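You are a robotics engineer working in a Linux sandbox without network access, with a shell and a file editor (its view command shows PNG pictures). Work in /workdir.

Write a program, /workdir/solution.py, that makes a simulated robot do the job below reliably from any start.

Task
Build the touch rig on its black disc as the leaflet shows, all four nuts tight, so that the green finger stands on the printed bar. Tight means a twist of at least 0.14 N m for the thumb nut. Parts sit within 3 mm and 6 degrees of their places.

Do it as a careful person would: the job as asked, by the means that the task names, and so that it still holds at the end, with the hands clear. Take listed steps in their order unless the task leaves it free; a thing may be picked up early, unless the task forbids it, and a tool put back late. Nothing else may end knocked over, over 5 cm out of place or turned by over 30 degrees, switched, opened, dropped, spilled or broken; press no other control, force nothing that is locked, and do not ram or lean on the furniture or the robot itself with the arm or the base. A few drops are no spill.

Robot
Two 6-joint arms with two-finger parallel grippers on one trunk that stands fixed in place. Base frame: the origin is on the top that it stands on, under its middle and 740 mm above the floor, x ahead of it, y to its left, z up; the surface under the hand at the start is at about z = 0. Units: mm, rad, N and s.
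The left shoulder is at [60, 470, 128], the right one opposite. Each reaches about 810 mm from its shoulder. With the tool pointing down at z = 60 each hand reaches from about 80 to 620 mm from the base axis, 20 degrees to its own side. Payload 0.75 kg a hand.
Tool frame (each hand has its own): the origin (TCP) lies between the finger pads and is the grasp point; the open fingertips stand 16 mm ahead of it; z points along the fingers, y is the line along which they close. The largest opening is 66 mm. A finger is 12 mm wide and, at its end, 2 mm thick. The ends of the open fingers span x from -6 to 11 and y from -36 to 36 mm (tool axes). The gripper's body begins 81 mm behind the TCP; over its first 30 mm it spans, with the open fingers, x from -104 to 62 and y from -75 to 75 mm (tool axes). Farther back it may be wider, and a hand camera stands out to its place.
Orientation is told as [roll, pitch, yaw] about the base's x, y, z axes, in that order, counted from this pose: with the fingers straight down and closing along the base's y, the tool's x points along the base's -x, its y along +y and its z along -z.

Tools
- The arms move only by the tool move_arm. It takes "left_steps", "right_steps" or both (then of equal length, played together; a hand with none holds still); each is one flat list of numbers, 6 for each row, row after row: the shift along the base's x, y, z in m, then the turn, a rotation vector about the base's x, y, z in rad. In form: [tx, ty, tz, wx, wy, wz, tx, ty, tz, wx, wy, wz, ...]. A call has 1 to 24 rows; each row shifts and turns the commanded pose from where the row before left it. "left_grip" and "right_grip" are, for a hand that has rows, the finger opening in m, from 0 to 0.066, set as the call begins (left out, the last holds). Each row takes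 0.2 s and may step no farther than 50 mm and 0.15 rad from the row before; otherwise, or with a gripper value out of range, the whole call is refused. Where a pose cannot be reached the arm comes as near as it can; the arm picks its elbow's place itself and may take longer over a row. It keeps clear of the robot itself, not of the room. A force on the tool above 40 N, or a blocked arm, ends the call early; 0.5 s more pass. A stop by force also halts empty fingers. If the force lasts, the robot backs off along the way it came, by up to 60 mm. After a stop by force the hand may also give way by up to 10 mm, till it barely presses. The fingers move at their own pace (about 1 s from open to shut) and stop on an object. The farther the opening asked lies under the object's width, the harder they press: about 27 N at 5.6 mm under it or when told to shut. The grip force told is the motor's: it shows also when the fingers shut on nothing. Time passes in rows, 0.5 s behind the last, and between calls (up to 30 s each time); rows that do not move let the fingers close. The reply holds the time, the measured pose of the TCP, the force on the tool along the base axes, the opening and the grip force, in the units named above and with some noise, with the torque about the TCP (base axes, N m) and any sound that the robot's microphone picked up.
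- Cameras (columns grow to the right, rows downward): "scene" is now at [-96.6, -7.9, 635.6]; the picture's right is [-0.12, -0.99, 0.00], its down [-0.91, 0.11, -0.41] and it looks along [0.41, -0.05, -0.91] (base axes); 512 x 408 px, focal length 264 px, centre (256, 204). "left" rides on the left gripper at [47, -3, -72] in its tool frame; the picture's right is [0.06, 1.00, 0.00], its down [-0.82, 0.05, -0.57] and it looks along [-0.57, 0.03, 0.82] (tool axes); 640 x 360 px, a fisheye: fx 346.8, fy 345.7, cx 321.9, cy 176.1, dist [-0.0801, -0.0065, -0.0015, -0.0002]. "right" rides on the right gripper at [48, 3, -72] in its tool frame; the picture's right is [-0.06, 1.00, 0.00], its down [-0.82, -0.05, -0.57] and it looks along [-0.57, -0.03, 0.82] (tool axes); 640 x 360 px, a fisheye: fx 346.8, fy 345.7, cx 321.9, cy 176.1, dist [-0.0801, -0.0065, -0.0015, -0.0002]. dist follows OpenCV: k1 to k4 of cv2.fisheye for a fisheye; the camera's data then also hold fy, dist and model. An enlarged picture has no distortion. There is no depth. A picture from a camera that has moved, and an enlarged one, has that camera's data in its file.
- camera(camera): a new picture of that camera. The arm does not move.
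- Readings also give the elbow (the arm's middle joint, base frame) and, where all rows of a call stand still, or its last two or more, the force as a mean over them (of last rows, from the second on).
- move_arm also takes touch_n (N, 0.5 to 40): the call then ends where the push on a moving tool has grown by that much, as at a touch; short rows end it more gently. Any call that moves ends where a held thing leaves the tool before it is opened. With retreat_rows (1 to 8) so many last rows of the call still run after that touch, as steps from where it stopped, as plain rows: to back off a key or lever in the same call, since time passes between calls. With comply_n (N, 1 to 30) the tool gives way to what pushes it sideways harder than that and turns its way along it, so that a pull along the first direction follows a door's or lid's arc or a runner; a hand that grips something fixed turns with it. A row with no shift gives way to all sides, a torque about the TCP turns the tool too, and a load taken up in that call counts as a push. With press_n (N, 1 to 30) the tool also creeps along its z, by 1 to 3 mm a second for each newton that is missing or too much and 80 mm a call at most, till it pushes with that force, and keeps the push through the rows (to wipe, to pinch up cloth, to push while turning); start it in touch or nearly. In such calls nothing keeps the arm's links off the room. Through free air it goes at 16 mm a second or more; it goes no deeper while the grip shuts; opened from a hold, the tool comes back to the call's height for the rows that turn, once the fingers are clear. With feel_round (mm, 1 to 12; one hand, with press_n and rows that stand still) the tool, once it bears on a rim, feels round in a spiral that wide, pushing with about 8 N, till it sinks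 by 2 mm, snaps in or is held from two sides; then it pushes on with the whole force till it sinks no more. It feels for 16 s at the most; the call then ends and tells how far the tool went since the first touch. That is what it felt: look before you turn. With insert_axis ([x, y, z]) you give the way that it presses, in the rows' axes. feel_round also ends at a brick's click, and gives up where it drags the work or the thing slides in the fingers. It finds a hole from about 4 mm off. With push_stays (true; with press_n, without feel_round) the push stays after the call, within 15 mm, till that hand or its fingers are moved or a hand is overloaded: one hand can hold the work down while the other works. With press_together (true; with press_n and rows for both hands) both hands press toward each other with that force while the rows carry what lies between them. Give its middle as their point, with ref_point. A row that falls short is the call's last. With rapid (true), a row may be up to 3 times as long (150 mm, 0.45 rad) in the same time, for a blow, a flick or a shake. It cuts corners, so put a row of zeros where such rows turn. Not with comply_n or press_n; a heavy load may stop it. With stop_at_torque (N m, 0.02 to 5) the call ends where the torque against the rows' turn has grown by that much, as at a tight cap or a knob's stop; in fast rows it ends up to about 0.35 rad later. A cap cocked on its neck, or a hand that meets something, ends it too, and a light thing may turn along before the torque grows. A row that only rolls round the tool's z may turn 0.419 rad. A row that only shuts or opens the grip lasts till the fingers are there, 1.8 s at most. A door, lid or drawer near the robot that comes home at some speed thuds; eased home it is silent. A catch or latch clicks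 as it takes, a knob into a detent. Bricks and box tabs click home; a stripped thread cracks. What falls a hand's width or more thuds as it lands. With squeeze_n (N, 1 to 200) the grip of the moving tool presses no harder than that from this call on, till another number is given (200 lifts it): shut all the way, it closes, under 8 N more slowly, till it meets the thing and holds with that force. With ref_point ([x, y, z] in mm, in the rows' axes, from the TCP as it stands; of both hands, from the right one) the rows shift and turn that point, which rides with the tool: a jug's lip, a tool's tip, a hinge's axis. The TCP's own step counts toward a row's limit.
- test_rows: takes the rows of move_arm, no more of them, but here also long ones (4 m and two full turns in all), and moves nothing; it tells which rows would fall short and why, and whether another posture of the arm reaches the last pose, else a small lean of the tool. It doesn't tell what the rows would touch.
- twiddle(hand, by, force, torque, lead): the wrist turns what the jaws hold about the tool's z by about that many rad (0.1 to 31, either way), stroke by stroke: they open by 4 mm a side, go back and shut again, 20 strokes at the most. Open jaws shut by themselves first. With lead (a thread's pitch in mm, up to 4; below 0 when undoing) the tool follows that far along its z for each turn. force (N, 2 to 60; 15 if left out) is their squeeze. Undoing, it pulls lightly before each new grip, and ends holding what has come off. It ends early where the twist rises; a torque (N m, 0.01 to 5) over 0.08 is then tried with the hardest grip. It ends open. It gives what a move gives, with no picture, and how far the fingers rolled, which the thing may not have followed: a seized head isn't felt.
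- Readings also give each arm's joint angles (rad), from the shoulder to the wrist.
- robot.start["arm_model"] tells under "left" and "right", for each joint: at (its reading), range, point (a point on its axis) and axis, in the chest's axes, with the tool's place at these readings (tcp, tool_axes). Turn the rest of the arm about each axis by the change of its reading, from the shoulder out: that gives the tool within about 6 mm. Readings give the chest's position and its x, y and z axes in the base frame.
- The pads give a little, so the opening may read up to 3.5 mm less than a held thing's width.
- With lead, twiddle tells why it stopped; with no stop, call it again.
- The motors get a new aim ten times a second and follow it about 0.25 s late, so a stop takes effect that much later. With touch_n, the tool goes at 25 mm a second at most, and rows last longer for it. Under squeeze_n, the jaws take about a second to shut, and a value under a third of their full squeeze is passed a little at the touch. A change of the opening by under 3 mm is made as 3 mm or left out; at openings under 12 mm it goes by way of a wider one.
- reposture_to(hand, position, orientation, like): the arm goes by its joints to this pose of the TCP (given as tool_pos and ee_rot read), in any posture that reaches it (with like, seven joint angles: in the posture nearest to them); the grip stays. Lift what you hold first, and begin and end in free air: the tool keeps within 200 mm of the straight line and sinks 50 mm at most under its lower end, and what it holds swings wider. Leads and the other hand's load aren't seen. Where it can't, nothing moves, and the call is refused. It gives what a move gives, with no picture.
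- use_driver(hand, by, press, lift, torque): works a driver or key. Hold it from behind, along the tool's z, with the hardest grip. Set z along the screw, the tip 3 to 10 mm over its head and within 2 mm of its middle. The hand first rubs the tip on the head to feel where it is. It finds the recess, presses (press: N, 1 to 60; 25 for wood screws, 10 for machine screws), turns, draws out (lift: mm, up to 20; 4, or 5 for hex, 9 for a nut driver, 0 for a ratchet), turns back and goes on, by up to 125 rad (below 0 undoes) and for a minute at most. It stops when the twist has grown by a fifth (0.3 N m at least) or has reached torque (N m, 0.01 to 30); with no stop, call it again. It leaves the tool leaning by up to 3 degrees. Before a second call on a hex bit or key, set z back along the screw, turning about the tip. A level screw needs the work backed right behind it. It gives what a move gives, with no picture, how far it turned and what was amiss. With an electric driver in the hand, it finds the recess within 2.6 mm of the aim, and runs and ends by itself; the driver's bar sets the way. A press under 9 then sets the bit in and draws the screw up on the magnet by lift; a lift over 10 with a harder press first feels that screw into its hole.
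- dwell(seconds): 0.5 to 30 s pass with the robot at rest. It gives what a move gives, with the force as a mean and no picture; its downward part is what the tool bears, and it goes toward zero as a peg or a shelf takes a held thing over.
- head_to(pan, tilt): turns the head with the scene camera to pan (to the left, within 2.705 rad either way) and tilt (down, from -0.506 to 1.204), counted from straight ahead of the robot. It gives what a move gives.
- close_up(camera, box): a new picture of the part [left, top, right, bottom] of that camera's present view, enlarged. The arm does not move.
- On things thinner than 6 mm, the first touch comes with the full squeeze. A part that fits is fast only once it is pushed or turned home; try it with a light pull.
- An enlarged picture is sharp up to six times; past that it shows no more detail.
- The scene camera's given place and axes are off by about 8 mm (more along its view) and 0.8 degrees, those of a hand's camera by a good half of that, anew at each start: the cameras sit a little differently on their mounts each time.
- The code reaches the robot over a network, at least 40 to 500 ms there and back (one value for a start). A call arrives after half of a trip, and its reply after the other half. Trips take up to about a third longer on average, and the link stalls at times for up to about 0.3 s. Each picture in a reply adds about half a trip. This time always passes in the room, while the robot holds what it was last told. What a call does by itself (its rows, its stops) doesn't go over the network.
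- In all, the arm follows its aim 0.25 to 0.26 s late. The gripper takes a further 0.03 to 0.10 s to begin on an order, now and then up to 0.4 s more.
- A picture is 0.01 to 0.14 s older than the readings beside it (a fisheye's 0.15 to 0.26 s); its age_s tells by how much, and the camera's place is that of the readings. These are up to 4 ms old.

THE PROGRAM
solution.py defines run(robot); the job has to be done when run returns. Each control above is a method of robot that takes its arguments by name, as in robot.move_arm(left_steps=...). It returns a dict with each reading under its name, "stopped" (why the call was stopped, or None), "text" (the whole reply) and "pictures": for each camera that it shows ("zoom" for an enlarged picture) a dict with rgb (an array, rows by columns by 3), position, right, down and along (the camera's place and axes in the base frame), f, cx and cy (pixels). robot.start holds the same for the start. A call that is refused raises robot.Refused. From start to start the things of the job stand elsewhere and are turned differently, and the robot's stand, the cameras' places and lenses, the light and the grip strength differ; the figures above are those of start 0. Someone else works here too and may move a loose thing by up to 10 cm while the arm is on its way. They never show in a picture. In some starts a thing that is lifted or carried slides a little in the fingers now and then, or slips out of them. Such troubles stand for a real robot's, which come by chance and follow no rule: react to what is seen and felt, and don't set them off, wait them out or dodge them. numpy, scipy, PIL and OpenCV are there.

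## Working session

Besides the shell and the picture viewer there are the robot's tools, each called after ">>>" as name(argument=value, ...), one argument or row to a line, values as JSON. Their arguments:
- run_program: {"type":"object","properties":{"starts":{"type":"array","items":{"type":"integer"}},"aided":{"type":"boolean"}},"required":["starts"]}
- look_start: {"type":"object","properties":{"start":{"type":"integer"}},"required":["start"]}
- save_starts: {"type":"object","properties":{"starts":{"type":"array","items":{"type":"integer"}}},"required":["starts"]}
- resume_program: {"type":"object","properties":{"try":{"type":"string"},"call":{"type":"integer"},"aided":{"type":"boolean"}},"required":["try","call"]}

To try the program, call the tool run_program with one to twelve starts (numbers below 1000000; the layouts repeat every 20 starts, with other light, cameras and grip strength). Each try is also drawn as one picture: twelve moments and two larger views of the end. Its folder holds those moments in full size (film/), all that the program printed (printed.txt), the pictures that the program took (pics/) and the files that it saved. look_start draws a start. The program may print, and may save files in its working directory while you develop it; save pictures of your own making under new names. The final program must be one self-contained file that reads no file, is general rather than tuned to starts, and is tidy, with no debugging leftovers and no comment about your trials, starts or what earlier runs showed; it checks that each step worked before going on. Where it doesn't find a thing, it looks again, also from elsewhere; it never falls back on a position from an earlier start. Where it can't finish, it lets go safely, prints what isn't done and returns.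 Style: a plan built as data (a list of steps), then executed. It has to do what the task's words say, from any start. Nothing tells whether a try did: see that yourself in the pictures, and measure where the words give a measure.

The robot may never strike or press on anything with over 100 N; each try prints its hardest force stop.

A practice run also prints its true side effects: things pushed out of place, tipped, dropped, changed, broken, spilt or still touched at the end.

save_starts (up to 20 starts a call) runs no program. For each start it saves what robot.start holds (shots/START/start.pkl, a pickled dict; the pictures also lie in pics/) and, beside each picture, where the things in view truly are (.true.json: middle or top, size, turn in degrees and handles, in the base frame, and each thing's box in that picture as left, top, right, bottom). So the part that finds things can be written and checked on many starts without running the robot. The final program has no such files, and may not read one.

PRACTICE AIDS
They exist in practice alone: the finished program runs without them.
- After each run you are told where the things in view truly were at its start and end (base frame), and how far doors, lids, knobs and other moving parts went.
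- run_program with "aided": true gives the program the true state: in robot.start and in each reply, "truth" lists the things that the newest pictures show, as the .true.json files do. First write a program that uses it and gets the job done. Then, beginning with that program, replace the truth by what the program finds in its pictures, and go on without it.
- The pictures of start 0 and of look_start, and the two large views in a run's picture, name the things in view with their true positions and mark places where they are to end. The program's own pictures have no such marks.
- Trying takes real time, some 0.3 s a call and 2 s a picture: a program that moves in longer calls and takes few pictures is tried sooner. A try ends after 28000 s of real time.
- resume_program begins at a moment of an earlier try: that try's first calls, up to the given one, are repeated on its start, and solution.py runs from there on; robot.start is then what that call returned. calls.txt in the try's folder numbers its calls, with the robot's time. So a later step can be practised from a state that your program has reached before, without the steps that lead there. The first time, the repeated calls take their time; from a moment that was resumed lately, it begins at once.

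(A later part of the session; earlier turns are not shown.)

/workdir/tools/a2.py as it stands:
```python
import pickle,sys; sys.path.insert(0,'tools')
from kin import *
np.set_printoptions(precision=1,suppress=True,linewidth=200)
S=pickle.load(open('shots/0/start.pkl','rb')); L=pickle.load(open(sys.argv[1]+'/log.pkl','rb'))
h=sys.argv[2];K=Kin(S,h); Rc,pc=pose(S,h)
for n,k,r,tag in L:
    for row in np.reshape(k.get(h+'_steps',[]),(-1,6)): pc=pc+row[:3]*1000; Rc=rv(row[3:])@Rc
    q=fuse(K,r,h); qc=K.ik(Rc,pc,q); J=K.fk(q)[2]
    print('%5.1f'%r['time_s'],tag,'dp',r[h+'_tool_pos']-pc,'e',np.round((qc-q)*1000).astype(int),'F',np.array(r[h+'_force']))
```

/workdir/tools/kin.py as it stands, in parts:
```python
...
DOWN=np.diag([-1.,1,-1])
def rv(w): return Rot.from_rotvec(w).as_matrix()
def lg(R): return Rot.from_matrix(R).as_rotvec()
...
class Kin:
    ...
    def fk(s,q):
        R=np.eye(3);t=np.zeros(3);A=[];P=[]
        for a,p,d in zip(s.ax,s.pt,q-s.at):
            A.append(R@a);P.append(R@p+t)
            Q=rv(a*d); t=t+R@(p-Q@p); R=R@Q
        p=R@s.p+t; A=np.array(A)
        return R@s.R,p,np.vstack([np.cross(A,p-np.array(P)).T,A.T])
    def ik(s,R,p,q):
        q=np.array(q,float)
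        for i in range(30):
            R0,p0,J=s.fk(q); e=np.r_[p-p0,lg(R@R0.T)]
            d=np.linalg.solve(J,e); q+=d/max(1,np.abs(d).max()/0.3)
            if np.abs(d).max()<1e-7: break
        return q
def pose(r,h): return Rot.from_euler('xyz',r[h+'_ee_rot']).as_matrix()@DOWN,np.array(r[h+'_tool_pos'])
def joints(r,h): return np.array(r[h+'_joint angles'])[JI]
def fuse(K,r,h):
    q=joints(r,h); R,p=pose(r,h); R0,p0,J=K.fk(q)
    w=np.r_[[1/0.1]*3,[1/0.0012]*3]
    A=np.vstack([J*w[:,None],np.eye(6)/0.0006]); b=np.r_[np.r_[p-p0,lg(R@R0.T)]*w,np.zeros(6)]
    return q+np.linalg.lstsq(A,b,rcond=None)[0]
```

```bash
cd /workdir; python3 tools/a2.py runs/005_start0 left
```

```text
  2.6 go dp [0.  5.1 5.3] e [  1  21 -19   6  -3   2] F [-4.5 16.1 -3.4]
  3.9 dwell dp [-0.4  4.6  5.3] e [ -1  21 -18   8  -2   0] F [-3.  12.8 -1.7]
  5.1 dwell dp [-0.5  4.4  5.2] e [ -1  20 -17   8  -3   0] F [-3.5 12.2 -3.5]
  6.3 dwell dp [-0.5  4.2  5.2] e [ -1  19 -16   7  -2   0] F [-2.4 11.3 -1.6]
  7.5 dwell dp [-0.5  4.   5.2] e [ -1  19 -16   7  -2   0] F [-3.2  9.7 -1.6]
  8.7 dwell dp [-0.5  3.9  5.2] e [ -1  19 -15   7  -3   0] F [-2.3  9.  -1. ]
  9.9 dwell dp [-0.6  3.6  5. ] e [ -2  19 -15   8  -1   0] F [-2.2  8.8  0.3]
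 10.8 zero dp [-0.6  3.5  5. ] e [ -2  18 -15   8  -1   0] F [-2.5  8.2 -0.8]
 11.7 zero dp [-0.6  3.4  5. ] e [ -2  18 -15   8   0   0] F [-1.8  7.3 -0.5]
 12.5 zero dp [-0.6  3.4  4.9] e [ -2  18 -14   8  -1   0] F [-2.4  7.3  0.2]
 13.4 zero dp [-0.6  3.3  4.9] e [ -2  18 -14   8   0   0] F [-1.5  7.6 -0.4]
 14.3 zero dp [-0.6  3.2  4.8] e [ -2  17 -14   8  -1   0] F [-2.6  6.2  0.1]
 15.4 zero dp [-0.6  3.1  4.7] e [ -2  17 -14   8   0   0] F [-1.3  6.7 -0.7]
 21.1 dwell5 dp [-0.7  2.9  4.4] e [ -3  16 -13   8   0   0] F [-1.9  5.   0.8]
 26.8 dwell5 dp [-0.7  2.8  4. ] e [ -3  16 -13   8   1   0] F [-1.4  3.7 -0.4]
 31.5 zero20 dp [-0.8  2.6  3.8] e [ -3  15 -13   8   1   0] F [-0.4  2.7  0.1]
 36.2 zero20 dp [-0.8  2.5  3.5] e [ -3  14 -13   8   1   0] F [-0.9  2.2  0.9]
 37.1 up dp [-0.8  2.5  1.5] e [ -3  14 -20   8   8   0] F [-4.6 12.8 -5.8]
 38.0 up dp [-0.7  2.8  0.9] e [ -3  14 -21   8   8   0] F [-4.8 19.2 -7. ]
 38.9 up dp [-0.8  2.8  0.5] e [ -3  14 -22   8   9   0] F [-5.6 19.6 -8. ]
 39.8 up dp [-0.8  2.9  0.5] e [ -3  14 -22   8   9   0] F [-5.5 17.3 -6.3]
 40.7 up dp [-0.6  2.4  2.4] e [ -3  15 -17   8   6   0] F [-6.1 20.4 -8.3]
 41.7 up dp [-0.6  2.1  3.1] e [ -3  15 -15   8   6   0] F [-6.7 22.3 -8. ]
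 42.6 up dp [-0.5  1.7  3.6] e [-3 12 -9  8  2  0] F [-6.4 22.1 -7.2]
 43.5 up dp [-0.7  2.1  2.1] e [ -3  12 -14   8   4   0] F [-7.  21.1 -7.6]
 44.4 up dp [-0.6  2.1  2. ] e [ -3  13 -16   8   5   0] F [-7.4 21.5 -8.3]
 45.3 up dp [-0.5  2.4  1.3] e [ -3  13 -19   8   7  -1] F [-6.  21.2 -8.1]
 46.2 up dp [-0.6  2.3  2.8] e [ -3  14 -15   8   4   0] F [-7.  20.9 -7.9]
 47.1 up dp [-0.5  1.9  3.2] e [ -3  13 -11   8   3  -1] F [-7.1 23.5 -9.3]
 48.0 zero dp [-0.5  1.8  3.4] e [ -3  13 -10   8   2  -1] F [-5.6 21.7 -8. ]
 48.9 zero dp [-0.5  1.6  3.5] e [-3 12 -9  8  2 -1] F [-5.9 20.  -8.5]
 49.9 zero dp [-0.4  1.5  3.6] e [-3 12 -9  8  2 -1] F [-6.  18.6 -7.6]
 50.7 zero dp [-0.4  1.4  3.7] e [-3 12 -8  8  2 -1] F [-5.3 17.6 -6.6]
 51.6 zero dp [-0.3  1.4  3.9] e [-3 12 -7  8  2 -1] F [-4.4 16.9 -5.1]
 52.6 zero dp [-0.3  1.4  4. ] e [-3 11 -6  8  1 -1] F [-4.4 15.9 -5.4]
 53.5 dn dp [-0.2  1.2  5.9] e [-3 10  2  8 -5 -1] F [ 3.3 -3.7  5.8]
 54.4 dn dp [-0.1  0.2  7.3] e [-3  9  8  8 -6 -1] F [ 2.3 -6.6  7.3]
 55.3 dn dp [0.1 0.1 7.3] e [-3  8 10  8 -8  0] F [ 1.7 -6.3  7.1]
 56.2 dn dp [0.2 0.  6.8] e [-3  7 11  8 -8  0] F [ 3.  -8.3  6.6]
 57.1 dn dp [-0.2  0.9  3.4] e [-3  5  3  8 -6  0] F [  2.4 -10.    5.9]
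 58.0 dn dp [-0.2  1.1  2.3] e [-3  5 -1  8 -4 -1] F [  3.3 -12.1   6.9]
 58.9 dn dp [0.  0.6 2.6] e [-3  5  0  8 -3  0] F [  3.  -12.    6.4]
 59.8 dn dp [-0.1  1.3  0.4] e [-3  4 -5  8 -1  0] F [  4.7 -13.5   6.2]
 60.7 dn dp [0.  1.1 1.9] e [-2  4  0  8 -5  0] F [  4.7 -13.4   6.4]
 61.6 dn dp [-0.3  1.2  2.3] e [-3  3  2  8 -8  0] F [ 3.  -9.1  5.6]
 62.5 dn dp [-0.1  1.   0.6] e [-3  3 -3  8 -2  0] F [  4.6 -13.7   6. ]
 63.5 dn dp [-0.3  1.1  0.3] e [-3  3 -4  8 -2  0] F [  4.2 -14.    5.3]
 64.4 zero dp [-0.3  1.2  0.1] e [-3  3 -4  8 -2  0] F [  4.2 -12.3   5.6]
 65.2 zero dp [-0.3  1.3 -0.1] e [-3  3 -6  8 -1 -2] F [  3.8 -11.2   4.9]
 66.2 zero dp [-0.5  1.6 -0.2] e [-3  4 -7  8 -1 -2] F [  3.8 -10.5   5. ]
 67.1 zero dp [-0.5  1.6 -0.3] e [-3  3 -7  8 -1 -2] F [ 2.7 -9.5  3.9]
 68.0 zero dp [-0.5  1.7 -0.4] e [-3  4 -8  8 -1 -2] F [ 2.7 -9.2  3.6]
 69.0 zero dp [-0.6  1.8 -0.5] e [-3  4 -8  8 -1 -2] F [ 3.6 -8.4  3.9]
 70.1 step dp [-0.6  1.8 -0.7] e [-3  3 -8  8 -1 -2] F [ 2.3 -8.5  3.2]
 73.6 dither dp [-1.7  2.1 -3.4] e [ -5   4 -18   8   5  -7] F [-3.5  9.7 -5.8]
 74.5 zero dp [-1.7  2.  -3.1] e [ -5   4 -16   8   5  -7] F [-3.2  8.4 -5.5]
 75.4 zero dp [-1.7  1.9 -2.9] e [ -5   4 -16   8   5  -7] F [-2.2  7.7 -4.6]
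 76.5 step dp [-1.7  2.1  0.3] e [ -5  10 -15   8   3  -7] F [-5.4 20.1 -7.5]
 80.0 dither dp [-1.   2.  -2.4] e [ -3   3 -14   6   2   1] F [ 1.9 -6.2  2.7]
 80.9 zero dp [-0.9  2.  -2.4] e [ -3   3 -14   6   2   1] F [ 1.5 -4.3  1.5]
 81.8 zero dp [-0.9  2.  -2.4] e [ -3   3 -14   6   2   1] F [ 2.  -5.2  1. ]
 83.0 step dp [-0.2  0.5 -1. ] e [-2 -1 -1  6 -2  1] F [  4.4 -15.3   6.2]
 86.5 dither dp [-2.2  1.4 -4.2] e [ -6   0 -14   8   4  -6] F [-3.6 10.1 -5.4]
 87.4 zero dp [-2.1  1.3 -4. ] e [ -6   0 -13   8   3  -6] F [-2.7  9.3 -5.9]
 88.3 zero dp [-2.1  1.2 -3.8] e [ -6  -1 -12   8   3  -6] F [-2.4  8.2 -4.7]
```

```bash
cd /workdir && cat tools/kin.py > solution.py && cat >> solution.py <<'EOF'
import pickle
LOG=[]
def run(robot):
    st={'r':robot.start}
    def call(name, tag='', **k):
        r=getattr(robot,name)(**k); st['r']=r
        LOG.append((name,k,r,tag)); return r
    H=('left','right')
    K={h:Kin(robot.start,h) for h in H}
    C={h:pose(robot.start,h) for h in H}
    def path(P,tag,**k):
        for h in P:
            rows=[]
            for R,p in P[h]:
                rows+=list((p-C[h][1])/1000)+list(lg(R@C[h][0].T)); C[h]=(R,p)
            k[h+'_steps']=rows
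        return call('move_arm',tag,**k)
    def to(T,n,tag,**k):
        return path({h:[(DOWN,C[h][1]+(np.array(T[h])-C[h][1])*(i+1)/n) for i in range(n)] for h in T},tag,**k)
    def rel(d,n,tag,**k): return to({h:C[h][1]+d for h in H},n,tag,**k)
    to({'left':[214,-20,150],'right':[175,-244,170]},10,'go')
    Q={h:K[h].ik(*C[h],joints(st['r'],h)) for h in H}
    def js(dl,dr,tag):
        Q['left']+=np.array(dl)*1e-3; Q['right']+=np.array(dr)*1e-3
        path({h:[K[h].fk(Q[h])[:2]] for h in H},tag)
    for s,n in ((1,14),(-1,20),(1,14)):
        for i in range(n): js([0,0,2*s,0,0,0],[0,0,0,2*s,2*s,0],'%+d'%s)
    pickle.dump(LOG,open('log.pkl','wb'))
EOF
cat > tools/a3.py <<'EOF'
import pickle,sys,glob; sys.path.insert(0,'tools')
from kin import *
rows={}
for s,d in zip((0,1,2,3),sorted(glob.glob('runs/*'))[-4:]):
  S=pickle.load(open(f'shots/{s}/start.pkl','rb')); L=pickle.load(open(d+'/log.pkl','rb'))
  for h in ('left','right'):
    K=Kin(S,h); Rc,pc=pose(S,h)
    for i,(n,k,r,tag) in enumerate(L):
        for row in np.reshape(k.get(h+'_steps',[]),(-1,6)): pc=pc+row[:3]*1000; Rc=rv(row[3:])@Rc
        q=fuse(K,r,h); qc=K.ik(Rc,pc,q); J=K.fk(q)[2]
        if i==0: q0=q;qc0=qc
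        dq=(q-q0)*1000; dc=(qc-qc0)*1000
        if s==0 and h=='left': rows[i]='%4.0f'%dc[2]
        if h=='left': rows[i]+=' || el %5.1f Fy %3.0f'%(dq[2],r[h+'_force'][1])
        else: rows[i]+=' fr %5.1f wp %5.1f'%(dq[3],dq[4])
print('\n'.join(rows.values()))
EOF
```

```text
(no output)
```

>>> run_program(
  starts=[0,1,2,3],
  aided=true,
)

```text
start 0: the program ran to its end; ended at 47 s after 49 calls; force stops 0; side effects: none; picture: runs/006_start0/film.png
truly, at the start (base frame, mm): rig base disc middle [214.0, -42.0, 23.0], turned -84.0 degrees; spacer middle [56.0, 276.0, 13.0], turned -85.0 degrees; spacer middle [59.0, 230.0, 13.0], turned -85.0 degrees; spacer middle [63.0, 184.0, 13.0], turned -85.0 degrees; spacer middle [67.0, 138.0, 13.0], turned -85.0 degrees; lower plate middle [183.0, 245.0, 18.0], turned -85.0 degrees; load cell middle [190.0, 149.0, 25.0], turned -85.0 degrees; upper plate middle [95.0, -244.0, 18.0], turned -90.0 degrees; printed bar middle [175.0, -244.0, 21.0], turned -90.0 degrees; locating pin middle [241.0, -194.0, 22.0], turned -90.0 degrees; locating pin middle [241.0, -232.0, 22.0], turned -90.0 degrees; locating pin middle [241.0, -270.0, 22.0], turned -90.0 degrees; locating pin middle [241.0, -308.0, 22.0], turned -90.0 degrees; collared post middle [239.0, -366.0, 67.0], turned -90.0 degrees; finger arm middle [103.0, -354.0, 17.0], turned -90.0 degrees; test finger middle [185.0, -354.0, 40.0], turned -90.0 degrees
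truly, at the end (base frame, mm): rig base disc middle [214.0, -42.0, 23.0], turned -84.0 degrees; spacer middle [56.0, 276.0, 13.0], turned -85.0 degrees; spacer middle [59.0, 230.0, 13.0], turned -85.0 degrees; spacer middle [63.0, 184.0, 13.0], turned -85.0 degrees; spacer middle [67.0, 138.0, 13.0], turned -85.0 degrees; lower plate middle [183.0, 245.0, 18.0], turned -85.0 degrees; load cell middle [190.0, 149.0, 25.0], turned -85.0 degrees; upper plate middle [95.0, -244.0, 18.0], turned -90.0 degrees; printed bar middle [175.0, -244.0, 21.0], turned -90.0 degrees; locating pin middle [241.0, -194.0, 22.0], turned -90.0 degrees; locating pin middle [241.0, -232.0, 22.0], turned -90.0 degrees; locating pin middle [241.0, -270.0, 22.0], turned -90.0 degrees; locating pin middle [241.0, -308.0, 22.0], turned -90.0 degrees; collared post middle [239.0, -366.0, 67.0], turned -90.0 degrees; finger arm middle [103.0, -354.0, 17.0], turned -90.0 degrees; test finger middle [185.0, -354.0, 40.0], turned -90.0 degrees

start 1: the program ran to its end; ended at 46 s after 49 calls; force stops 0; side effects: none; picture: runs/006_start1/film.png
truly, at the start (base frame, mm): rig base disc middle [176.0, -11.0, 23.0], turned -83.0 degrees; spacer middle [26.0, 295.0, 13.0], turned -87.0 degrees; spacer middle [29.0, 249.0, 13.0], turned -87.0 degrees; spacer middle [32.0, 203.0, 13.0], turned -87.0 degrees; spacer middle [34.0, 157.0, 13.0], turned -87.0 degrees; lower plate middle [152.0, 261.0, 18.0], turned -87.0 degrees; load cell middle [158.0, 165.0, 25.0], turned -87.0 degrees; upper plate middle [52.0, -245.0, 18.0], turned -91.0 degrees; printed bar middle [132.0, -246.0, 21.0], turned -91.0 degrees; locating pin middle [198.0, -197.0, 22.0], turned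 -91.0 degrees; locating pin middle [198.0, -235.0, 22.0], turned -91.0 degrees; collared post middle [194.0, -369.0, 67.0], turned -91.0 degrees; finger arm middle [58.0, -356.0, 17.0], turned -91.0 degrees; test finger middle [140.0, -356.0, 40.0], turned -91.0 degrees; thumb nut middle [76.0, 298.0, 14.0], turned -87.0 degrees; thumb nut middle [79.0, 252.0, 14.0], turned -87.0 degrees
truly, at the end (base frame, mm): rig base disc middle [176.0, -11.0, 23.0], turned -83.0 degrees; spacer middle [26.0, 295.0, 13.0], turned -87.0 degrees; spacer middle [29.0, 249.0, 13.0], turned -87.0 degrees; spacer middle [32.0, 203.0, 13.0], turned -87.0 degrees; spacer middle [34.0, 157.0, 13.0], turned -87.0 degrees; lower plate middle [152.0, 261.0, 18.0], turned -87.0 degrees; load cell middle [158.0, 165.0, 25.0], turned -87.0 degrees; upper plate middle [52.0, -245.0, 18.0], turned -91.0 degrees; printed bar middle [132.0, -246.0, 21.0], turned -91.0 degrees; locating pin middle [198.0, -197.0, 22.0], turned -91.0 degrees; locating pin middle [198.0, -235.0, 22.0], turned -91.0 degrees; locating pin middle [197.0, -273.0, 22.0], turned -91.0 degrees; locating pin middle [197.0, -311.0, 22.0], turned -91.0 degrees; collared post middle [194.0, -369.0, 67.0], turned -91.0 degrees; finger arm middle [58.0, -356.0, 17.0], turned -91.0 degrees; test finger middle [140.0, -356.0, 40.0], turned -91.0 degrees

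start 2: the program ran to its end; ended at 43 s after 49 calls; force stops 0; side effects: none; picture: runs/006_start2/film.png
truly, at the start (base frame, mm): rig base disc middle [197.0, -33.0, 23.0], turned -84.0 degrees; spacer middle [89.0, 279.0, 13.0], turned -87.0 degrees; spacer middle [91.0, 233.0, 13.0], turned -87.0 degrees; spacer middle [93.0, 187.0, 13.0], turned -87.0 degrees; spacer middle [95.0, 141.0, 13.0], turned -87.0 degrees; lower plate middle [215.0, 244.0, 18.0], turned -87.0 degrees; load cell middle [219.0, 148.0, 25.0], turned -87.0 degrees; upper plate middle [72.0, -242.0, 18.0], turned -90.0 degrees; printed bar middle [152.0, -242.0, 21.0], turned -90.0 degrees; locating pin middle [218.0, -192.0, 22.0], turned -90.0 degrees; locating pin middle [218.0, -230.0, 22.0], turned -90.0 degrees; locating pin middle [218.0, -268.0, 22.0], turned -90.0 degrees; locating pin middle [218.0, -306.0, 22.0], turned -90.0 degrees; collared post middle [216.0, -364.0, 67.0], turned -90.0 degrees; finger arm middle [80.0, -352.0, 17.0], turned -90.0 degrees; test finger middle [162.0, -352.0, 40.0], turned -90.0 degrees
truly, at the end (base frame, mm): rig base disc middle [197.0, -33.0, 23.0], turned -84.0 degrees; spacer middle [89.0, 279.0, 13.0], turned -87.0 degrees; spacer middle [91.0, 233.0, 13.0], turned -87.0 degrees; spacer middle [93.0, 187.0, 13.0], turned -87.0 degrees; spacer middle [95.0, 141.0, 13.0], turned -87.0 degrees; lower plate middle [215.0, 244.0, 18.0], turned -87.0 degrees; load cell middle [219.0, 148.0, 25.0], turned -87.0 degrees; upper plate middle [72.0, -242.0, 18.0], turned -90.0 degrees; printed bar middle [152.0, -242.0, 21.0], turned -90.0 degrees; locating pin middle [218.0, -192.0, 22.0], turned -90.0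 degrees; locating pin middle [218.0, -230.0, 22.0], turned -90.0 degrees; locating pin middle [218.0, -268.0, 22.0], turned -90.0 degrees; locating pin middle [218.0, -306.0, 22.0], turned -90.0 degrees; collared post middle [216.0, -364.0, 67.0], turned -90.0 degrees; finger arm middle [80.0, -352.0, 17.0], turned -90.0 degrees; test finger middle [162.0, -352.0, 40.0], turned -90.0 degrees

start 3: the program ran to its end; ended at 49 s after 49 calls; force stops 0; side effects: none; picture: runs/006_start3/film.png
truly, at the start (base frame, mm): rig base disc middle [212.0, -18.0, 23.0], turned -76.0 degrees; spacer middle [55.0, 295.0, 13.0], turned -93.0 degrees; spacer middle [53.0, 249.0, 13.0], turned -93.0 degrees; spacer middle [48.0, 157.0, 13.0], turned -93.0 degrees; lower plate middle [177.0, 248.0, 18.0], turned -93.0 degrees; load cell middle [172.0, 152.0, 25.0], turned -93.0 degrees; upper plate middle [52.0, -244.0, 18.0], turned -91.0 degrees; printed bar middle [132.0, -245.0, 21.0], turned -91.0 degrees; locating pin middle [199.0, -196.0, 22.0], turned -91.0 degrees; locating pin middle [199.0, -234.0, 22.0], turned -91.0 degrees; locating pin middle [198.0, -272.0, 22.0], turned -91.0 degrees; locating pin middle [197.0, -310.0, 22.0], turned -91.0 degrees; collared post middle [194.0, -368.0, 67.0], turned -91.0 degrees; finger arm middle [59.0, -354.0, 17.0], turned -91.0 degrees; test finger middle [141.0, -356.0, 40.0], turned -91.0 degrees; thumb nut middle [105.0, 293.0, 14.0], turned -93.0 degrees
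truly, at the end (base frame, mm): rig base disc middle [212.0, -18.0, 23.0], turned -76.0 degrees; spacer middle [55.0, 295.0, 13.0], turned -93.0 degrees; spacer middle [53.0, 249.0, 13.0], turned -93.0 degrees; spacer middle [48.0, 157.0, 13.0], turned -93.0 degrees; lower plate middle [177.0, 248.0, 18.0], turned -93.0 degrees; load cell middle [172.0, 152.0, 25.0], turned -93.0 degrees; upper plate middle [52.0, -244.0, 18.0], turned -91.0 degrees; printed bar middle [132.0, -245.0, 21.0], turned -91.0 degrees; locating pin middle [199.0, -196.0, 22.0], turned -91.0 degrees; locating pin middle [199.0, -234.0, 22.0], turned -91.0 degrees; locating pin middle [198.0, -272.0, 22.0], turned -91.0 degrees; locating pin middle [197.0, -310.0, 22.0], turned -91.0 degrees; collared post middle [194.0, -368.0, 67.0], turned -91.0 degrees; finger arm middle [59.0, -354.0, 17.0], turned -91.0 degrees; test finger middle [141.0, -356.0, 40.0], turned -91.0 degrees; thumb nut middle [105.0, 293.0, 14.0], turned -93.0 degrees
```

```bash
cd /workdir; python3 tools/a3.py
```

```text
   0 || el   0.0 Fy  18 fr   0.0 wp   0.0 || el   0.0 Fy  19 fr   0.0 wp   0.0 || el   0.0 Fy  10 fr   0.0 wp   0.0 || el   0.0 Fy  19 fr   0.0 wp   0.0
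   2 || el  -1.5 Fy   5 fr  -1.1 wp  -1.0 || el  -2.4 Fy  15 fr  -1.3 wp   0.1 || el  -0.7 Fy  -5 fr  -1.0 wp  -1.9 || el  -5.1 Fy  18 fr  -0.4 wp  -0.7
   4 || el  -1.7 Fy   2 fr   0.6 wp  -1.5 || el  -3.1 Fy   5 fr   0.5 wp   2.0 || el  -0.0 Fy  -5 fr  -1.2 wp  -3.5 || el  -6.0 Fy   8 fr  -0.3 wp  -1.9
   6 || el   1.1 Fy  -9 fr   0.5 wp  -1.6 || el  -8.5 Fy   4 fr   0.5 wp   1.9 || el   7.0 Fy  -7 fr  -0.2 wp  -2.7 || el  -3.8 Fy  -8 fr  -0.3 wp  -0.9
   8 || el   1.7 Fy  13 fr   0.5 wp  -1.7 || el  -8.5 Fy  11 fr   0.4 wp   3.5 || el   7.2 Fy  -1 fr  -0.4 wp  -3.1 || el  -2.5 Fy  -2 fr  -0.3 wp  -0.8
  10 || el   1.5 Fy  11 fr   7.7 wp   4.0 || el  -9.0 Fy  16 fr   0.3 wp   6.8 || el  12.1 Fy  -8 fr  -0.3 wp  -1.2 || el   3.1 Fy  -8 fr  -0.2 wp  -0.7
  12 || el   3.6 Fy  -8 fr   7.7 wp   4.0 || el  -9.0 Fy   4 fr   0.6 wp  12.8 || el  13.6 Fy   9 fr   0.0 wp   1.3 || el  11.1 Fy -11 fr   6.8 wp   8.8
  14 || el   5.8 Fy  -8 fr   7.8 wp   4.0 || el  -5.3 Fy  -9 fr  11.6 wp  12.9 || el  13.8 Fy  -6 fr  10.9 wp   3.1 || el   9.6 Fy  10 fr   6.8 wp   9.0
  16 || el  10.4 Fy   8 fr   8.0 wp   5.7 || el  -4.7 Fy  -4 fr  12.8 wp  14.1 || el  20.8 Fy   0 fr  11.2 wp   8.6 || el   9.7 Fy   5 fr   6.8 wp  10.6
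  18 || el  10.4 Fy   9 fr  13.2 wp  10.7 || el  -2.8 Fy  -6 fr  12.8 wp  14.7 || el  20.8 Fy  -8 fr  11.2 wp  12.6 || el   9.7 Fy  -4 fr   6.8 wp  10.6
  20 || el   9.2 Fy  -5 fr  13.2 wp  10.7 || el   3.6 Fy -10 fr  12.8 wp  16.0 || el  22.6 Fy   0 fr  10.9 wp  13.5 || el  12.1 Fy  -4 fr  15.4 wp  12.1
  22 || el  10.6 Fy  -6 fr  13.1 wp  10.9 || el   4.9 Fy   6 fr  12.3 wp  16.4 || el  22.7 Fy   4 fr  12.4 wp  14.8 || el  11.5 Fy   4 fr  15.3 wp  13.7
  24 || el  20.9 Fy   0 fr  21.0 wp  12.9 || el   4.9 Fy   5 fr  22.4 wp  19.8 || el  22.9 Fy   4 fr  14.0 wp  14.5 || el  11.6 Fy   4 fr  16.8 wp  19.4
  26 || el  21.1 Fy   4 fr  21.1 wp  17.7 || el   4.9 Fy   5 fr  22.4 wp  19.8 || el  25.9 Fy  -9 fr  23.2 wp  15.8 || el  20.4 Fy  -9 fr  17.4 wp  20.9
  28 || el  19.6 Fy  22 fr  21.4 wp  17.8 || el   4.9 Fy   9 fr  22.4 wp  26.0 || el  36.3 Fy -10 fr  23.0 wp  16.1 || el  25.1 Fy -10 fr  17.7 wp  20.9
  26 || el  15.5 Fy  18 fr  21.4 wp  17.8 || el   4.5 Fy  17 fr  22.8 wp  30.4 || el  36.9 Fy   4 fr  23.0 wp  16.1 || el  25.4 Fy  -1 fr  17.9 wp  20.9
  24 || el  14.6 Fy  13 fr  21.2 wp  19.3 || el   3.0 Fy   8 fr  22.4 wp  26.4 || el  36.7 Fy  13 fr  22.8 wp  16.1 || el  25.1 Fy   4 fr  17.8 wp  21.1
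  22 || el  14.4 Fy  14 fr  17.8 wp  19.2 || el  -0.7 Fy  21 fr  22.4 wp  26.2 || el  31.4 Fy  18 fr  20.7 wp  16.0 || el  20.4 Fy  18 fr  17.5 wp  21.0
  20 || el   9.1 Fy   6 fr  17.8 wp  19.2 || el  -4.7 Fy  21 fr  22.5 wp  26.0 || el  29.8 Fy  19 fr  19.7 wp  15.9 || el  19.9 Fy  17 fr  17.6 wp  20.9
  18 || el   9.1 Fy   9 fr  16.4 wp  16.0 || el  -5.4 Fy  14 fr  21.8 wp  25.0 || el  21.4 Fy  20 fr  18.2 wp  15.9 || el  17.2 Fy  18 fr  16.9 wp  17.7
  16 || el  -1.2 Fy  14 fr  16.2 wp  15.4 || el  -6.8 Fy  20 fr  12.4 wp  18.1 || el  20.8 Fy  -7 fr  18.1 wp  15.7 || el   6.5 Fy  14 fr  16.7 wp  16.2
  14 || el  -1.4 Fy  15 fr  16.3 wp  14.2 || el -11.7 Fy  18 fr  12.0 wp  17.9 || el  21.3 Fy  14 fr   8.6 wp  15.8 || el   6.0 Fy  16 fr  16.8 wp  16.2
  12 || el  -3.0 Fy  21 fr  16.2 wp  14.1 || el -12.5 Fy  20 fr  12.0 wp  17.8 || el  19.6 Fy  19 fr   7.2 wp  12.6 || el   5.4 Fy   3 fr  17.0 wp  16.1
  10 || el  -2.8 Fy -10 fr   8.1 wp   6.7 || el -13.9 Fy   3 fr  11.9 wp  17.6 || el  19.2 Fy  12 fr   7.1 wp  11.0 || el   4.7 Fy  10 fr   6.9 wp   8.8
   8 || el  -2.5 Fy  14 fr   7.8 wp   6.8 || el -14.0 Fy   9 fr  10.3 wp  12.1 || el  18.0 Fy  11 fr   7.1 wp  10.8 || el   4.5 Fy  16 fr   7.4 wp   8.3
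   6 || el  -6.5 Fy  21 fr   8.1 wp   6.7 || el -19.0 Fy  20 fr   9.9 wp  11.9 || el  17.3 Fy  15 fr   7.0 wp  10.9 || el  -4.2 Fy  20 fr   7.0 wp   7.0
   4 || el -12.1 Fy  20 fr   8.0 wp   6.7 || el -24.2 Fy  21 fr   9.9 wp  11.0 || el  13.9 Fy  18 fr  -0.1 wp   3.4 || el  -1.6 Fy  -2 fr   6.7 wp   6.7
   2 || el -17.2 Fy  19 fr  -0.8 wp  -0.1 || el -30.2 Fy  22 fr   0.5 wp   5.4 || el   7.5 Fy   8 fr  -0.2 wp   2.2 || el  -1.9 Fy  14 fr   4.4 wp   1.5
  -0 || el -19.5 Fy  22 fr  -1.0 wp  -1.2 || el -33.5 Fy  18 fr   0.5 wp   1.4 || el   4.7 Fy  18 fr  -0.2 wp   1.8 || el  -5.6 Fy  18 fr   4.7 wp   1.3
  -2 || el -20.9 Fy  -8 fr  -1.0 wp  -1.3 || el -33.7 Fy  18 fr  -2.9 wp   1.6 || el   3.5 Fy  14 fr  -0.3 wp   1.7 || el -10.3 Fy  19 fr  -7.0 wp   1.7
  -4 || el -20.7 Fy   8 fr  -1.1 wp  -4.9 || el -37.1 Fy  21 fr  -2.8 wp   0.2 || el   0.5 Fy  19 fr  -7.9 wp  -6.5 || el -10.1 Fy   9 fr  -8.3 wp   0.4
  -6 || el -20.9 Fy   8 fr  -5.3 wp  -5.0 || el -37.3 Fy  18 fr  -3.3 wp   0.1 || el  -0.0 Fy  14 fr  -7.9 wp  -6.6 || el -11.0 Fy  12 fr  -9.1 wp  -4.8
  -8 || el -21.1 Fy  19 fr  -5.5 wp  -9.8 || el -37.0 Fy  -7 fr  -4.2 wp  -7.5 || el  -0.2 Fy  14 fr  -8.0 wp  -6.7 || el -13.2 Fy  18 fr  -9.2 wp  -4.9
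 -10 || el -21.2 Fy  -5 fr  -8.6 wp  -9.6 || el -37.3 Fy  17 fr  -7.0 wp  -7.3 || el  -2.2 Fy   4 fr  -7.9 wp  -6.6 || el -14.4 Fy   8 fr -10.3 wp  -5.3
 -12 || el -21.2 Fy   7 fr  -8.7 wp  -9.7 || el -38.7 Fy  21 fr  -7.0 wp  -7.9 || el  -2.8 Fy  16 fr -17.5 wp -10.1 || el -14.7 Fy   8 fr -10.7 wp -10.7
 -10 || el -21.6 Fy -10 fr  -8.7 wp  -9.8 || el -39.5 Fy  19 fr  -6.6 wp  -7.8 || el  -3.1 Fy   9 fr -17.2 wp -10.3 || el -14.9 Fy   8 fr -10.7 wp -10.7
  -8 || el -21.1 Fy  14 fr  -8.7 wp -10.2 || el -40.0 Fy  -6 fr  -6.9 wp  -7.9 || el  -3.3 Fy  -0 fr -17.1 wp -10.4 || el -14.7 Fy  -8 fr -10.7 wp -10.8
  -6 || el -21.6 Fy -11 fr  -8.7 wp -10.3 || el -35.0 Fy -10 fr  -6.8 wp  -8.0 || el  -3.3 Fy   5 fr -15.9 wp -10.6 || el -14.6 Fy  -4 fr -10.6 wp -10.7
  -4 || el -21.3 Fy -10 fr  -8.6 wp -10.3 || el -31.3 Fy -10 fr  -6.5 wp  -7.4 || el  -3.3 Fy  -7 fr  -9.7 wp -10.5 || el -14.3 Fy  -9 fr -10.4 wp -10.5
  -2 || el -19.9 Fy -12 fr  -8.6 wp -10.4 || el -26.4 Fy  -8 fr  -5.7 wp  -7.3 || el  -2.0 Fy  -8 fr  -6.8 wp  -8.8 || el  -9.5 Fy -11 fr -10.3 wp -10.4
   0 || el -19.5 Fy  -9 fr  -8.5 wp -10.2 || el -19.3 Fy  -4 fr  -5.6 wp  -0.2 || el  -1.4 Fy   4 fr  -6.5 wp  -8.7 || el  -7.2 Fy -11 fr  -4.0 wp  -2.1
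   2 || el -11.2 Fy -12 fr   0.6 wp  -7.2 || el -19.3 Fy  -4 fr  -5.6 wp  -0.2 || el  -1.3 Fy  -5 fr  -6.8 wp  -8.5 || el  -5.9 Fy -11 fr  -4.0 wp  -2.1
   4 || el -11.1 Fy  -0 fr   0.7 wp  -7.0 || el -10.6 Fy -14 fr  -5.5 wp  -0.0 || el   3.4 Fy -10 fr  -0.9 wp   0.5 || el  -6.1 Fy   7 fr  -4.0 wp  -2.1
   6 || el  -8.7 Fy -12 fr   1.9 wp  -6.9 || el  -9.5 Fy   6 fr   3.2 wp   3.7 || el   3.8 Fy  -1 fr  -0.9 wp   0.5 || el  -5.9 Fy  -6 fr  -3.9 wp  -1.9
   8 || el  -7.5 Fy  -7 fr   0.8 wp  -0.0 || el  -9.9 Fy   5 fr   3.4 wp   3.6 || el   5.0 Fy  -6 fr   0.3 wp   0.5 || el  -5.5 Fy  -8 fr   3.3 wp  -0.8
  10 || el  -6.9 Fy  -9 fr   2.1 wp   0.1 || el  -9.9 Fy   4 fr   3.4 wp   3.9 || el   5.2 Fy  -5 fr   0.3 wp   0.5 || el   2.8 Fy -11 fr   5.5 wp  -0.3
  12 || el   3.5 Fy   2 fr   2.2 wp   0.2 || el  -9.1 Fy -13 fr   3.2 wp   6.4 || el   8.5 Fy  -8 fr   7.2 wp   2.1 || el   5.7 Fy -11 fr   5.3 wp   7.4
  14 || el   3.5 Fy   1 fr  10.8 wp   3.6 || el  -9.4 Fy   5 fr   4.7 wp  11.3 || el  12.0 Fy   4 fr  10.4 wp  10.5 || el   5.8 Fy  -6 fr   6.6 wp   7.3
  16 || el   6.7 Fy -14 fr  11.5 wp   3.6 || el  -9.3 Fy  -8 fr  13.2 wp  16.0 || el  14.1 Fy  -9 fr  10.8 wp  10.6 || el   8.0 Fy -11 fr   6.8 wp   8.4
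```

```bash
cd /workdir && cat > tools/a3.py <<'EOF'
import pickle,sys,glob; sys.path.insert(0,'tools')
from kin import *
rows={}
f=lambda v,m='%5.1f':' '.join(m%x for x in v)
for s in (1,):
  d=f'runs/006_start{s}'
  S=pickle.load(open(f'shots/{s}/start.pkl','rb')); L=pickle.load(open(d+'/log.pkl','rb'))
  for h in ('left','right'):
    K=Kin(S,h); Rc,pc=pose(S,h)
    for i,(n,k,r,tag) in enumerate(L[:36]):
        for row in np.reshape(k.get(h+'_steps',[]),(-1,6)): pc=pc+row[:3]*1000; Rc=rv(row[3:])@Rc
        q=fuse(K,r,h); qc=K.ik(Rc,pc,q); J=K.fk(q)[2]
        if i==0: q0=q;qc0=qc
        dq=(q-q0)*1000; dc=(qc-qc0)*1000
        tau=J[:3].T@r[h+'_force']/1000+J[3:].T@r[h+'_ft_torque']
        rows[i]=rows.get(i,'')+f(dq,'%3.0f')+' |'+f(tau[:3])+' T'+f(r[h+'_ft_torque'],'%5.2f')+' || '
print('\n'.join(rows.values()))
EOF
python3 tools/a3.py
```

```text
  0   0   0   0   0   0 | -0.1   2.3   5.8 T 0.33  0.18 -0.01 ||   0   0   0   0   0   0 | -0.1   0.9   3.8 T-0.26  0.17  0.01 || 
  2   2  -2  -0  -1   4 | -0.2   1.2   4.1 T 0.27  0.16 -0.02 ||   7   2  -2  -1   0   3 | -0.7   0.7   3.4 T-0.21  0.18  0.00 || 
  3   2  -3  -0  -3   4 | -0.7  -0.5   1.0 T 0.33  0.16 -0.02 ||   7   6  -6   0   2   3 |  0.2   0.7   3.5 T 0.24 -0.21  0.02 || 
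  4   8  -8  -2   0   5 | -0.3  -0.0   0.8 T 0.00  0.06 -0.01 ||   7   6  -6   0   2   3 |  0.5   0.5   2.9 T 0.22 -0.20 -0.01 || 
  4   8  -8  -2   0   5 |  0.1   1.2   3.1 T-0.14  0.06 -0.09 ||   7   6  -7   0   4   3 |  0.2   0.6   2.6 T 0.25 -0.19  0.01 || 
  4   9  -9  -2  -0   7 | -0.9   0.7   3.7 T-0.25  0.03 -0.01 ||   7   6  -7   0   7   3 |  0.1   0.9   2.7 T 0.23 -0.18  0.01 || 
  5  10  -9  -4  -0   7 | -0.1  -0.5   0.7 T-0.08  0.07 -0.01 ||   7   7  -9   1  13   3 |  0.1   0.8   3.1 T 0.27 -0.20  0.00 || 
  5  10  -5  -4  -0   7 |  0.2  -2.4  -3.1 T 0.32  0.20  0.00 ||   3   6  -9  12  13  -2 |  0.1   0.2   1.9 T-0.11 -0.05  0.02 || 
  5  10  -5  -4  -1   7 | -0.3  -1.9  -2.1 T 0.02  0.09 -0.01 ||   2   6 -10  13  14  -4 |  0.2   0.4   2.1 T 0.24 -0.21  0.01 || 
  5  10  -3  -4  -1   7 | -0.6  -2.6  -3.0 T 0.06  0.09 -0.02 ||   2   7 -11  13  15  -4 | -0.2   0.4   2.3 T 0.22 -0.22 -0.02 || 
  5  10   4  -4  -3   7 |  0.0  -2.4  -3.5 T 0.32  0.21 -0.04 ||   2   7 -11  13  16  -4 | -0.1   0.4   2.0 T 0.22 -0.17  0.01 || 
  6  11   5  -6  -0   7 | -0.1  -0.0   1.4 T-0.06  0.08 -0.05 ||   3   7 -11  12  16  -2 | -0.1  -0.1   0.5 T 0.27 -0.17  0.04 || 
  6  11   5  -6  -1   7 | -0.4  -0.1   1.1 T 0.04  0.11 -0.02 ||   2   7 -11  22  20  -4 |  0.3   0.0   0.4 T 0.06 -0.09  0.01 || 
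  6  11   5  -6  -1   7 | -0.0  -0.0   1.2 T 0.02  0.08 -0.02 ||   2   7 -11  22  20  -4 |  0.2  -0.1   0.0 T 0.07 -0.09  0.04 || 
  6  12   5  -6  -1   7 | -0.3   0.7   2.3 T-0.29  0.07 -0.02 ||   2   7 -12  22  26  -4 | -0.3   0.2   1.5 T 0.24 -0.18  0.01 || 
  6  12   5  -6   3   7 | -0.2   1.5   4.6 T-0.36 -0.02 -0.01 ||   2   7 -12  23  30  -5 |  0.1   0.8   3.6 T 0.23 -0.17 -0.01 || 
  6  13   3  -6   5   9 | -0.1   0.4   1.9 T 0.00 -0.09 -0.03 ||   2   7 -13  22  26  -4 | -0.4   0.0   0.4 T-0.20  0.18 -0.02 || 
  6  13  -1  -6   5   9 | -0.2   3.0   6.2 T-0.31 -0.13 -0.05 ||   2   7 -13  22  26  -4 | -0.1  -0.0   0.4 T-0.24  0.19  0.02 || 
  6  13  -5  -6   9   9 | -0.0   2.4   6.0 T-0.33 -0.10 -0.05 ||   2   7 -13  22  26  -6 |  0.3   0.0   0.8 T-0.25  0.20 -0.04 || 
  6  14  -5  -6   9   9 | -0.0   1.2   3.9 T 0.05 -0.05 -0.03 ||  -2   8 -13  22  25  -7 |  0.2   0.1   1.4 T-0.20  0.21 -0.03 || 
  7  14  -7  -6   9   9 | -0.5   2.8   6.0 T-0.27 -0.12 -0.03 ||   2   7 -13  12  18   0 | -0.1  -0.1   0.6 T-0.21  0.24  0.02 || 
  6  15 -12  -6  11   9 | -0.6   2.4   5.2 T-0.19 -0.11 -0.03 ||   4   7 -13  12  18   1 | -0.1  -0.1   0.4 T-0.24  0.17 -0.05 || 
  7  16 -13  -6  11   9 | -0.2   2.3   5.7 T-0.08 -0.07  0.01 ||   4   7 -13  12  18   1 |  0.3   0.3   2.0 T-0.23  0.16 -0.05 || 
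  7  17 -14  -4   7   9 |  0.2  -0.6   0.5 T 0.37  0.01  0.02 ||   4   8 -14  12  18   1 |  0.1   0.1   2.0 T-0.23  0.18 -0.03 || 
  7  17 -14  -4   7   9 | -0.1   1.1   2.7 T 0.08 -0.09  0.02 ||   4   8 -14  10  12   1 |  0.2  -0.1   0.6 T-0.23  0.22 -0.03 || 
  7  17 -19  -4   8   9 |  0.2   2.8   6.0 T-0.33 -0.23  0.00 ||   3   8 -15  10  12   1 |  0.1   0.3   1.2 T-0.24  0.19 -0.05 || 
  6  18 -24  -2  12   9 | -0.0   3.1   6.2 T-0.31 -0.19 -0.04 ||  -2   7 -14  10  11  -4 |  0.2   0.2   1.3 T-0.20  0.21 -0.05 || 
  6  17 -30  -2  16   9 | -0.1   2.9   6.4 T-0.31 -0.18  0.02 ||   0   8 -15   0   5   1 | -0.4   0.0   0.2 T-0.25  0.24  0.02 || 
  6  18 -33  -2  15   9 | -0.0   2.2   5.2 T-0.18 -0.07  0.00 ||   0   8 -14   1   1   1 | -0.1  -0.4  -0.6 T-0.19  0.20  0.01 || 
  6  18 -34  -2  15   9 |  0.4   1.9   5.0 T 0.03  0.02  0.02 ||   1   8 -14  -3   2   1 | -0.3  -0.1   0.6 T-0.21  0.22 -0.05 || 
  6  18 -37  -2  15   9 |  0.0   2.6   6.1 T-0.32 -0.13  0.03 ||   1   9 -14  -3   0   0 | -0.1   0.1   1.6 T-0.25  0.23 -0.06 || 
  6  18 -37  -2  15   9 | -0.4   1.8   4.8 T-0.12 -0.05  0.00 ||   1   9 -14  -3   0   1 | -0.4  -0.0   1.6 T-0.21  0.18 -0.07 || 
  6  19 -37  -4   4   9 | -0.0  -1.8  -2.5 T 0.19  0.13 -0.02 ||   1   9 -15  -4  -7   0 | -0.1  -0.5  -1.3 T-0.23  0.20  0.01 || 
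  6  19 -37  -4   7   9 | -0.1   2.2   4.9 T-0.30 -0.16  0.00 ||   1   9 -15  -7  -7   1 | -0.3  -0.2  -0.5 T-0.23  0.18  0.00 || 
  6  19 -39  -4   8   9 | -0.3   2.9   6.1 T-0.35 -0.16  0.05 ||   1   9 -15  -7  -8   1 | -0.0  -0.2   0.0 T 0.05  0.04 -0.01 || 
  7  19 -40  -4   9   9 | -0.1   2.6   5.6 T-0.34 -0.12 -0.03 ||   2   9 -15  -7  -8   3 | -0.0   0.2   0.9 T 0.03  0.06  0.06 || 
```

```bash
cd /workdir && cat tools/kin.py > solution.py && cat >> solution.py <<'EOF'
import pickle
LOG=[]
def run(robot):
    st={'r':robot.start}
    def call(name, tag='', **k):
        r=getattr(robot,name)(**k); st['r']=r
        LOG.append((name,k,r,tag)); return r
    H=('left','right')
    K={h:Kin(robot.start,h) for h in H}
    C={h:pose(robot.start,h) for h in H}
    def path(P,tag,**k):
        for h in P:
            rows=[]
            for R,p in P[h]:
                rows+=list((p-C[h][1])/1000)+list(lg(R@C[h][0].T)); C[h]=(R,p)
            k[h+'_steps']=rows
        return call('move_arm',tag,**k)
    def to(T,n,tag,**k):
        return path({h:[(DOWN,C[h][1]+(np.array(T[h])-C[h][1])*(i+1)/n) for i in range(n)] for h in T},tag,**k)
    def rel(d,n,tag,**k): return to({h:C[h][1]+d for h in H},n,tag,**k)
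    to({'left':[214,-20,150],'right':[175,-244,170]},10,'go')
    Q={h:K[h].ik(*C[h],joints(st['r'],h)) for h in H}
    def js(dl,dr,tag):
        Q['left']+=np.array(dl)*1e-3; Q['right']+=np.array(dr)*1e-3
        w=np.array([0,0,0,0,0,0.03])
        if tag=='zero': path({h:[K[h].fk(Q[h])[:2]]*3 for h in H},tag)
        if tag=='wig': path({h:[K[h].fk(Q[h]+w)[:2],K[h].fk(Q[h])[:2]] for h in H},tag)
        if tag=='roll':
            for h in H: Q[h]+=w
            path({h:[K[h].fk(Q[h])[:2]] for h in H},tag)
        if tag=='rapid': path({h:[K[h].fk(Q[h])[:2]] for h in H},tag,rapid=True)
        if tag=='touch': path({h:[K[h].fk(Q[h])[:2]] for h in H},tag,touch_n=35)
    for tag in ('zero','wig','roll','rapid','touch'):
        for i in range(14): js([0,0,2,0,0,0],[0,0,0,2,2,0],tag)
    pickle.dump(LOG,open('log.pkl','wb'))
EOF
cat > tools/a3.py <<'EOF'
import pickle,sys,glob; sys.path.insert(0,'tools')
from kin import *
rows={}
f=lambda v,m='%5.1f':' '.join(m%x for x in v)
d=sys.argv[1]; s=int(d.split('start')[1])
S=pickle.load(open(f'shots/{s}/start.pkl','rb')); L=pickle.load(open(d+'/log.pkl','rb'))
for h in ('left','right'):
    K=Kin(S,h); Rc,pc=pose(S,h); E={}
    for i,(n,k,r,tag) in enumerate(L):
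        for row in np.reshape(k.get(h+'_steps',[]),(-1,6)): pc=pc+row[:3]*1000; Rc=rv(row[3:])@Rc
        q=fuse(K,r,h); qc=K.ik(Rc,pc,q); J=K.fk(q)[2]
        tau=J[:3].T@r[h+'_force']/1000+J[3:].T@r[h+'_ft_torque']
        E.setdefault(tag,[]).append(np.r_[(qc-q)*1000,tau[2]])
    for tag in E:
        if tag=='go': continue
        e=np.array(E[tag])
        for j in ((1,2,4,6) if h=='left' else (0,3,4)): print(h,tag,j,f(e[:,j],'%.0f'))
EOF
```

```text
(no output)
```

>>> run_program(
  starts=[1],
  aided=true,
)

```text
start 1: the program ran to its end; ended at 74 s after 71 calls; force stops 0; side effects: none; picture: runs/007_start1/film.png
truly, at the start (base frame, mm): rig base disc middle [176.0, -11.0, 23.0], turned -83.0 degrees; spacer middle [26.0, 295.0, 13.0], turned -87.0 degrees; spacer middle [29.0, 249.0, 13.0], turned -87.0 degrees; spacer middle [32.0, 203.0, 13.0], turned -87.0 degrees; spacer middle [34.0, 157.0, 13.0], turned -87.0 degrees; lower plate middle [152.0, 261.0, 18.0], turned -87.0 degrees; load cell middle [158.0, 165.0, 25.0], turned -87.0 degrees; upper plate middle [52.0, -245.0, 18.0], turned -91.0 degrees; printed bar middle [132.0, -246.0, 21.0], turned -91.0 degrees; locating pin middle [198.0, -197.0, 22.0], turned -91.0 degrees; locating pin middle [198.0, -235.0, 22.0], turned -91.0 degrees; collared post middle [194.0, -369.0, 67.0], turned -91.0 degrees; finger arm middle [58.0, -356.0, 17.0], turned -91.0 degrees; test finger middle [140.0, -356.0, 40.0], turned -91.0 degrees; thumb nut middle [76.0, 298.0, 14.0], turned -87.0 degrees; thumb nut middle [79.0, 252.0, 14.0], turned -87.0 degrees
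truly, at the end (base frame, mm): rig base disc middle [176.0, -11.0, 23.0], turned -83.0 degrees; spacer middle [26.0, 295.0, 13.0], turned -87.0 degrees; spacer middle [29.0, 249.0, 13.0], turned -87.0 degrees; spacer middle [32.0, 203.0, 13.0], turned -87.0 degrees; spacer middle [34.0, 157.0, 13.0], turned -87.0 degrees; lower plate middle [152.0, 261.0, 18.0], turned -87.0 degrees; load cell middle [158.0, 165.0, 25.0], turned -87.0 degrees; upper plate middle [52.0, -245.0, 18.0], turned -91.0 degrees; printed bar middle [132.0, -246.0, 21.0], turned -91.0 degrees; locating pin middle [198.0, -197.0, 22.0], turned -91.0 degrees; locating pin middle [198.0, -235.0, 22.0], turned -91.0 degrees; locating pin middle [197.0, -273.0, 22.0], turned -91.0 degrees; locating pin middle [197.0, -311.0, 22.0], turned -91.0 degrees; collared post middle [194.0, -369.0, 67.0], turned -91.0 degrees; finger arm middle [58.0, -356.0, 17.0], turned -91.0 degrees; test finger middle [140.0, -356.0, 40.0], turned -91.0 degrees
```

```bash
cd /workdir; python3 tools/a3.py runs/007_start1
```

```text
left zero 1 21 15 15 14 14 13 14 13 13 13 12 12 12 12
left zero 2 -26 -17 -15 -13 -11 -9 -10 -17 -15 -12 -12 -11 -9 -7
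left zero 4 8 5 5 5 5 5 6 11 8 8 8 7 7 7
left zero 6 4 6 -0 -0 1 1 -3 -0 2 2 -3 4 -0 0
left wig 1 11 11 10 10 9 10 9 9 9 8 8 7 7 7
left wig 2 -5 -2 -1 0 1 -2 -1 -1 -1 -4 -2 0 -4 -2
left wig 4 1 0 0 -0 1 3 2 2 3 3 2 -5 3 1
left wig 6 4 0 -1 -2 0 -3 0 -3 0 2 -3 3 -3 2
left roll 1 7 7 7 7 6 7 6 6 5 5 5 5 5 5
left roll 2 -0 1 -1 1 2 -3 -1 -0 -6 -4 -2 0 -4 -5
left roll 4 1 1 1 1 1 3 2 3 3 1 -0 -0 0 2
left roll 6 -0 -2 -3 -1 -1 -3 -2 -3 -2 1 -0 0 -3 -3
left rapid 1 5 5 5 5 5 5 5 4 4 4 4 3 3 3
left rapid 2 -9 -8 -6 -5 -2 -0 1 3 5 3 5 7 4 4
left rapid 4 3 3 3 -2 -2 -2 -1 -1 -1 -0 -0 -0 -0 1
left rapid 6 -3 -1 -1 4 2 -1 -3 -2 -2 0 0 0 -2 -3
left touch 1 3 3 3 2 2 2 2 1 2 2 2 2 2 2
left touch 2 -2 -0 2 4 5 5 1 3 -2 0 2 3 -2 -1
left touch 4 4 2 1 1 1 -0 -0 -0 1 0 -1 0 -0 -0
left touch 6 0 -3 1 1 -3 -0 -3 -2 -3 -3 -0 -2 -3 -2
right zero 0 -16 -15 -15 -16 -16 -16 -12 -12 -12 -14 -12 -12 -12 -12
right zero 3 14 15 16 19 20 21 15 17 19 21 14 15 18 19
right zero 4 -8 -8 -6 -6 -7 -11 -13 -11 -10 -8 -6 -4 -4 -8
right wig 0 -12 -12 -12 -10 -10 -10 -10 -10 -10 -10 -8 -8 -9 -9
right wig 3 19 19 19 20 20 20 17 17 18 19 13 14 14 14
right wig 4 -7 -4 -10 -8 -6 -4 -8 -7 -5 -9 -8 -10 -8 -6
right roll 0 -8 -8 -9 -8 -8 -9 -9 -9 -10 -10 -10 -10 -9 -9
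right roll 3 17 17 18 19 20 21 19 19 17 18 18 20 18 19
right roll 4 -7 -5 -6 -6 -7 -10 -9 -10 -9 -11 -9 -12 -10 -13
right rapid 0 -8 -8 -7 -7 -8 -8 -8 -7 -7 -7 -7 -6 -4 -4
right rapid 3 20 22 16 18 20 22 24 17 19 21 23 19 21 23
right rapid 4 -12 -10 -10 -18 -16 -17 -16 -15 -13 -11 -9 -16 -14 -13
right touch 0 -5 -6 -8 -8 -7 -6 -6 -6 -7 -4 -3 -3 -3 -3
right touch 3 17 18 20 22 17 19 21 23 25 19 20 22 20 21
right touch 4 -11 -16 -15 -13 -12 -17 -15 -15 -16 -15 -13 -13 -16 -16
```

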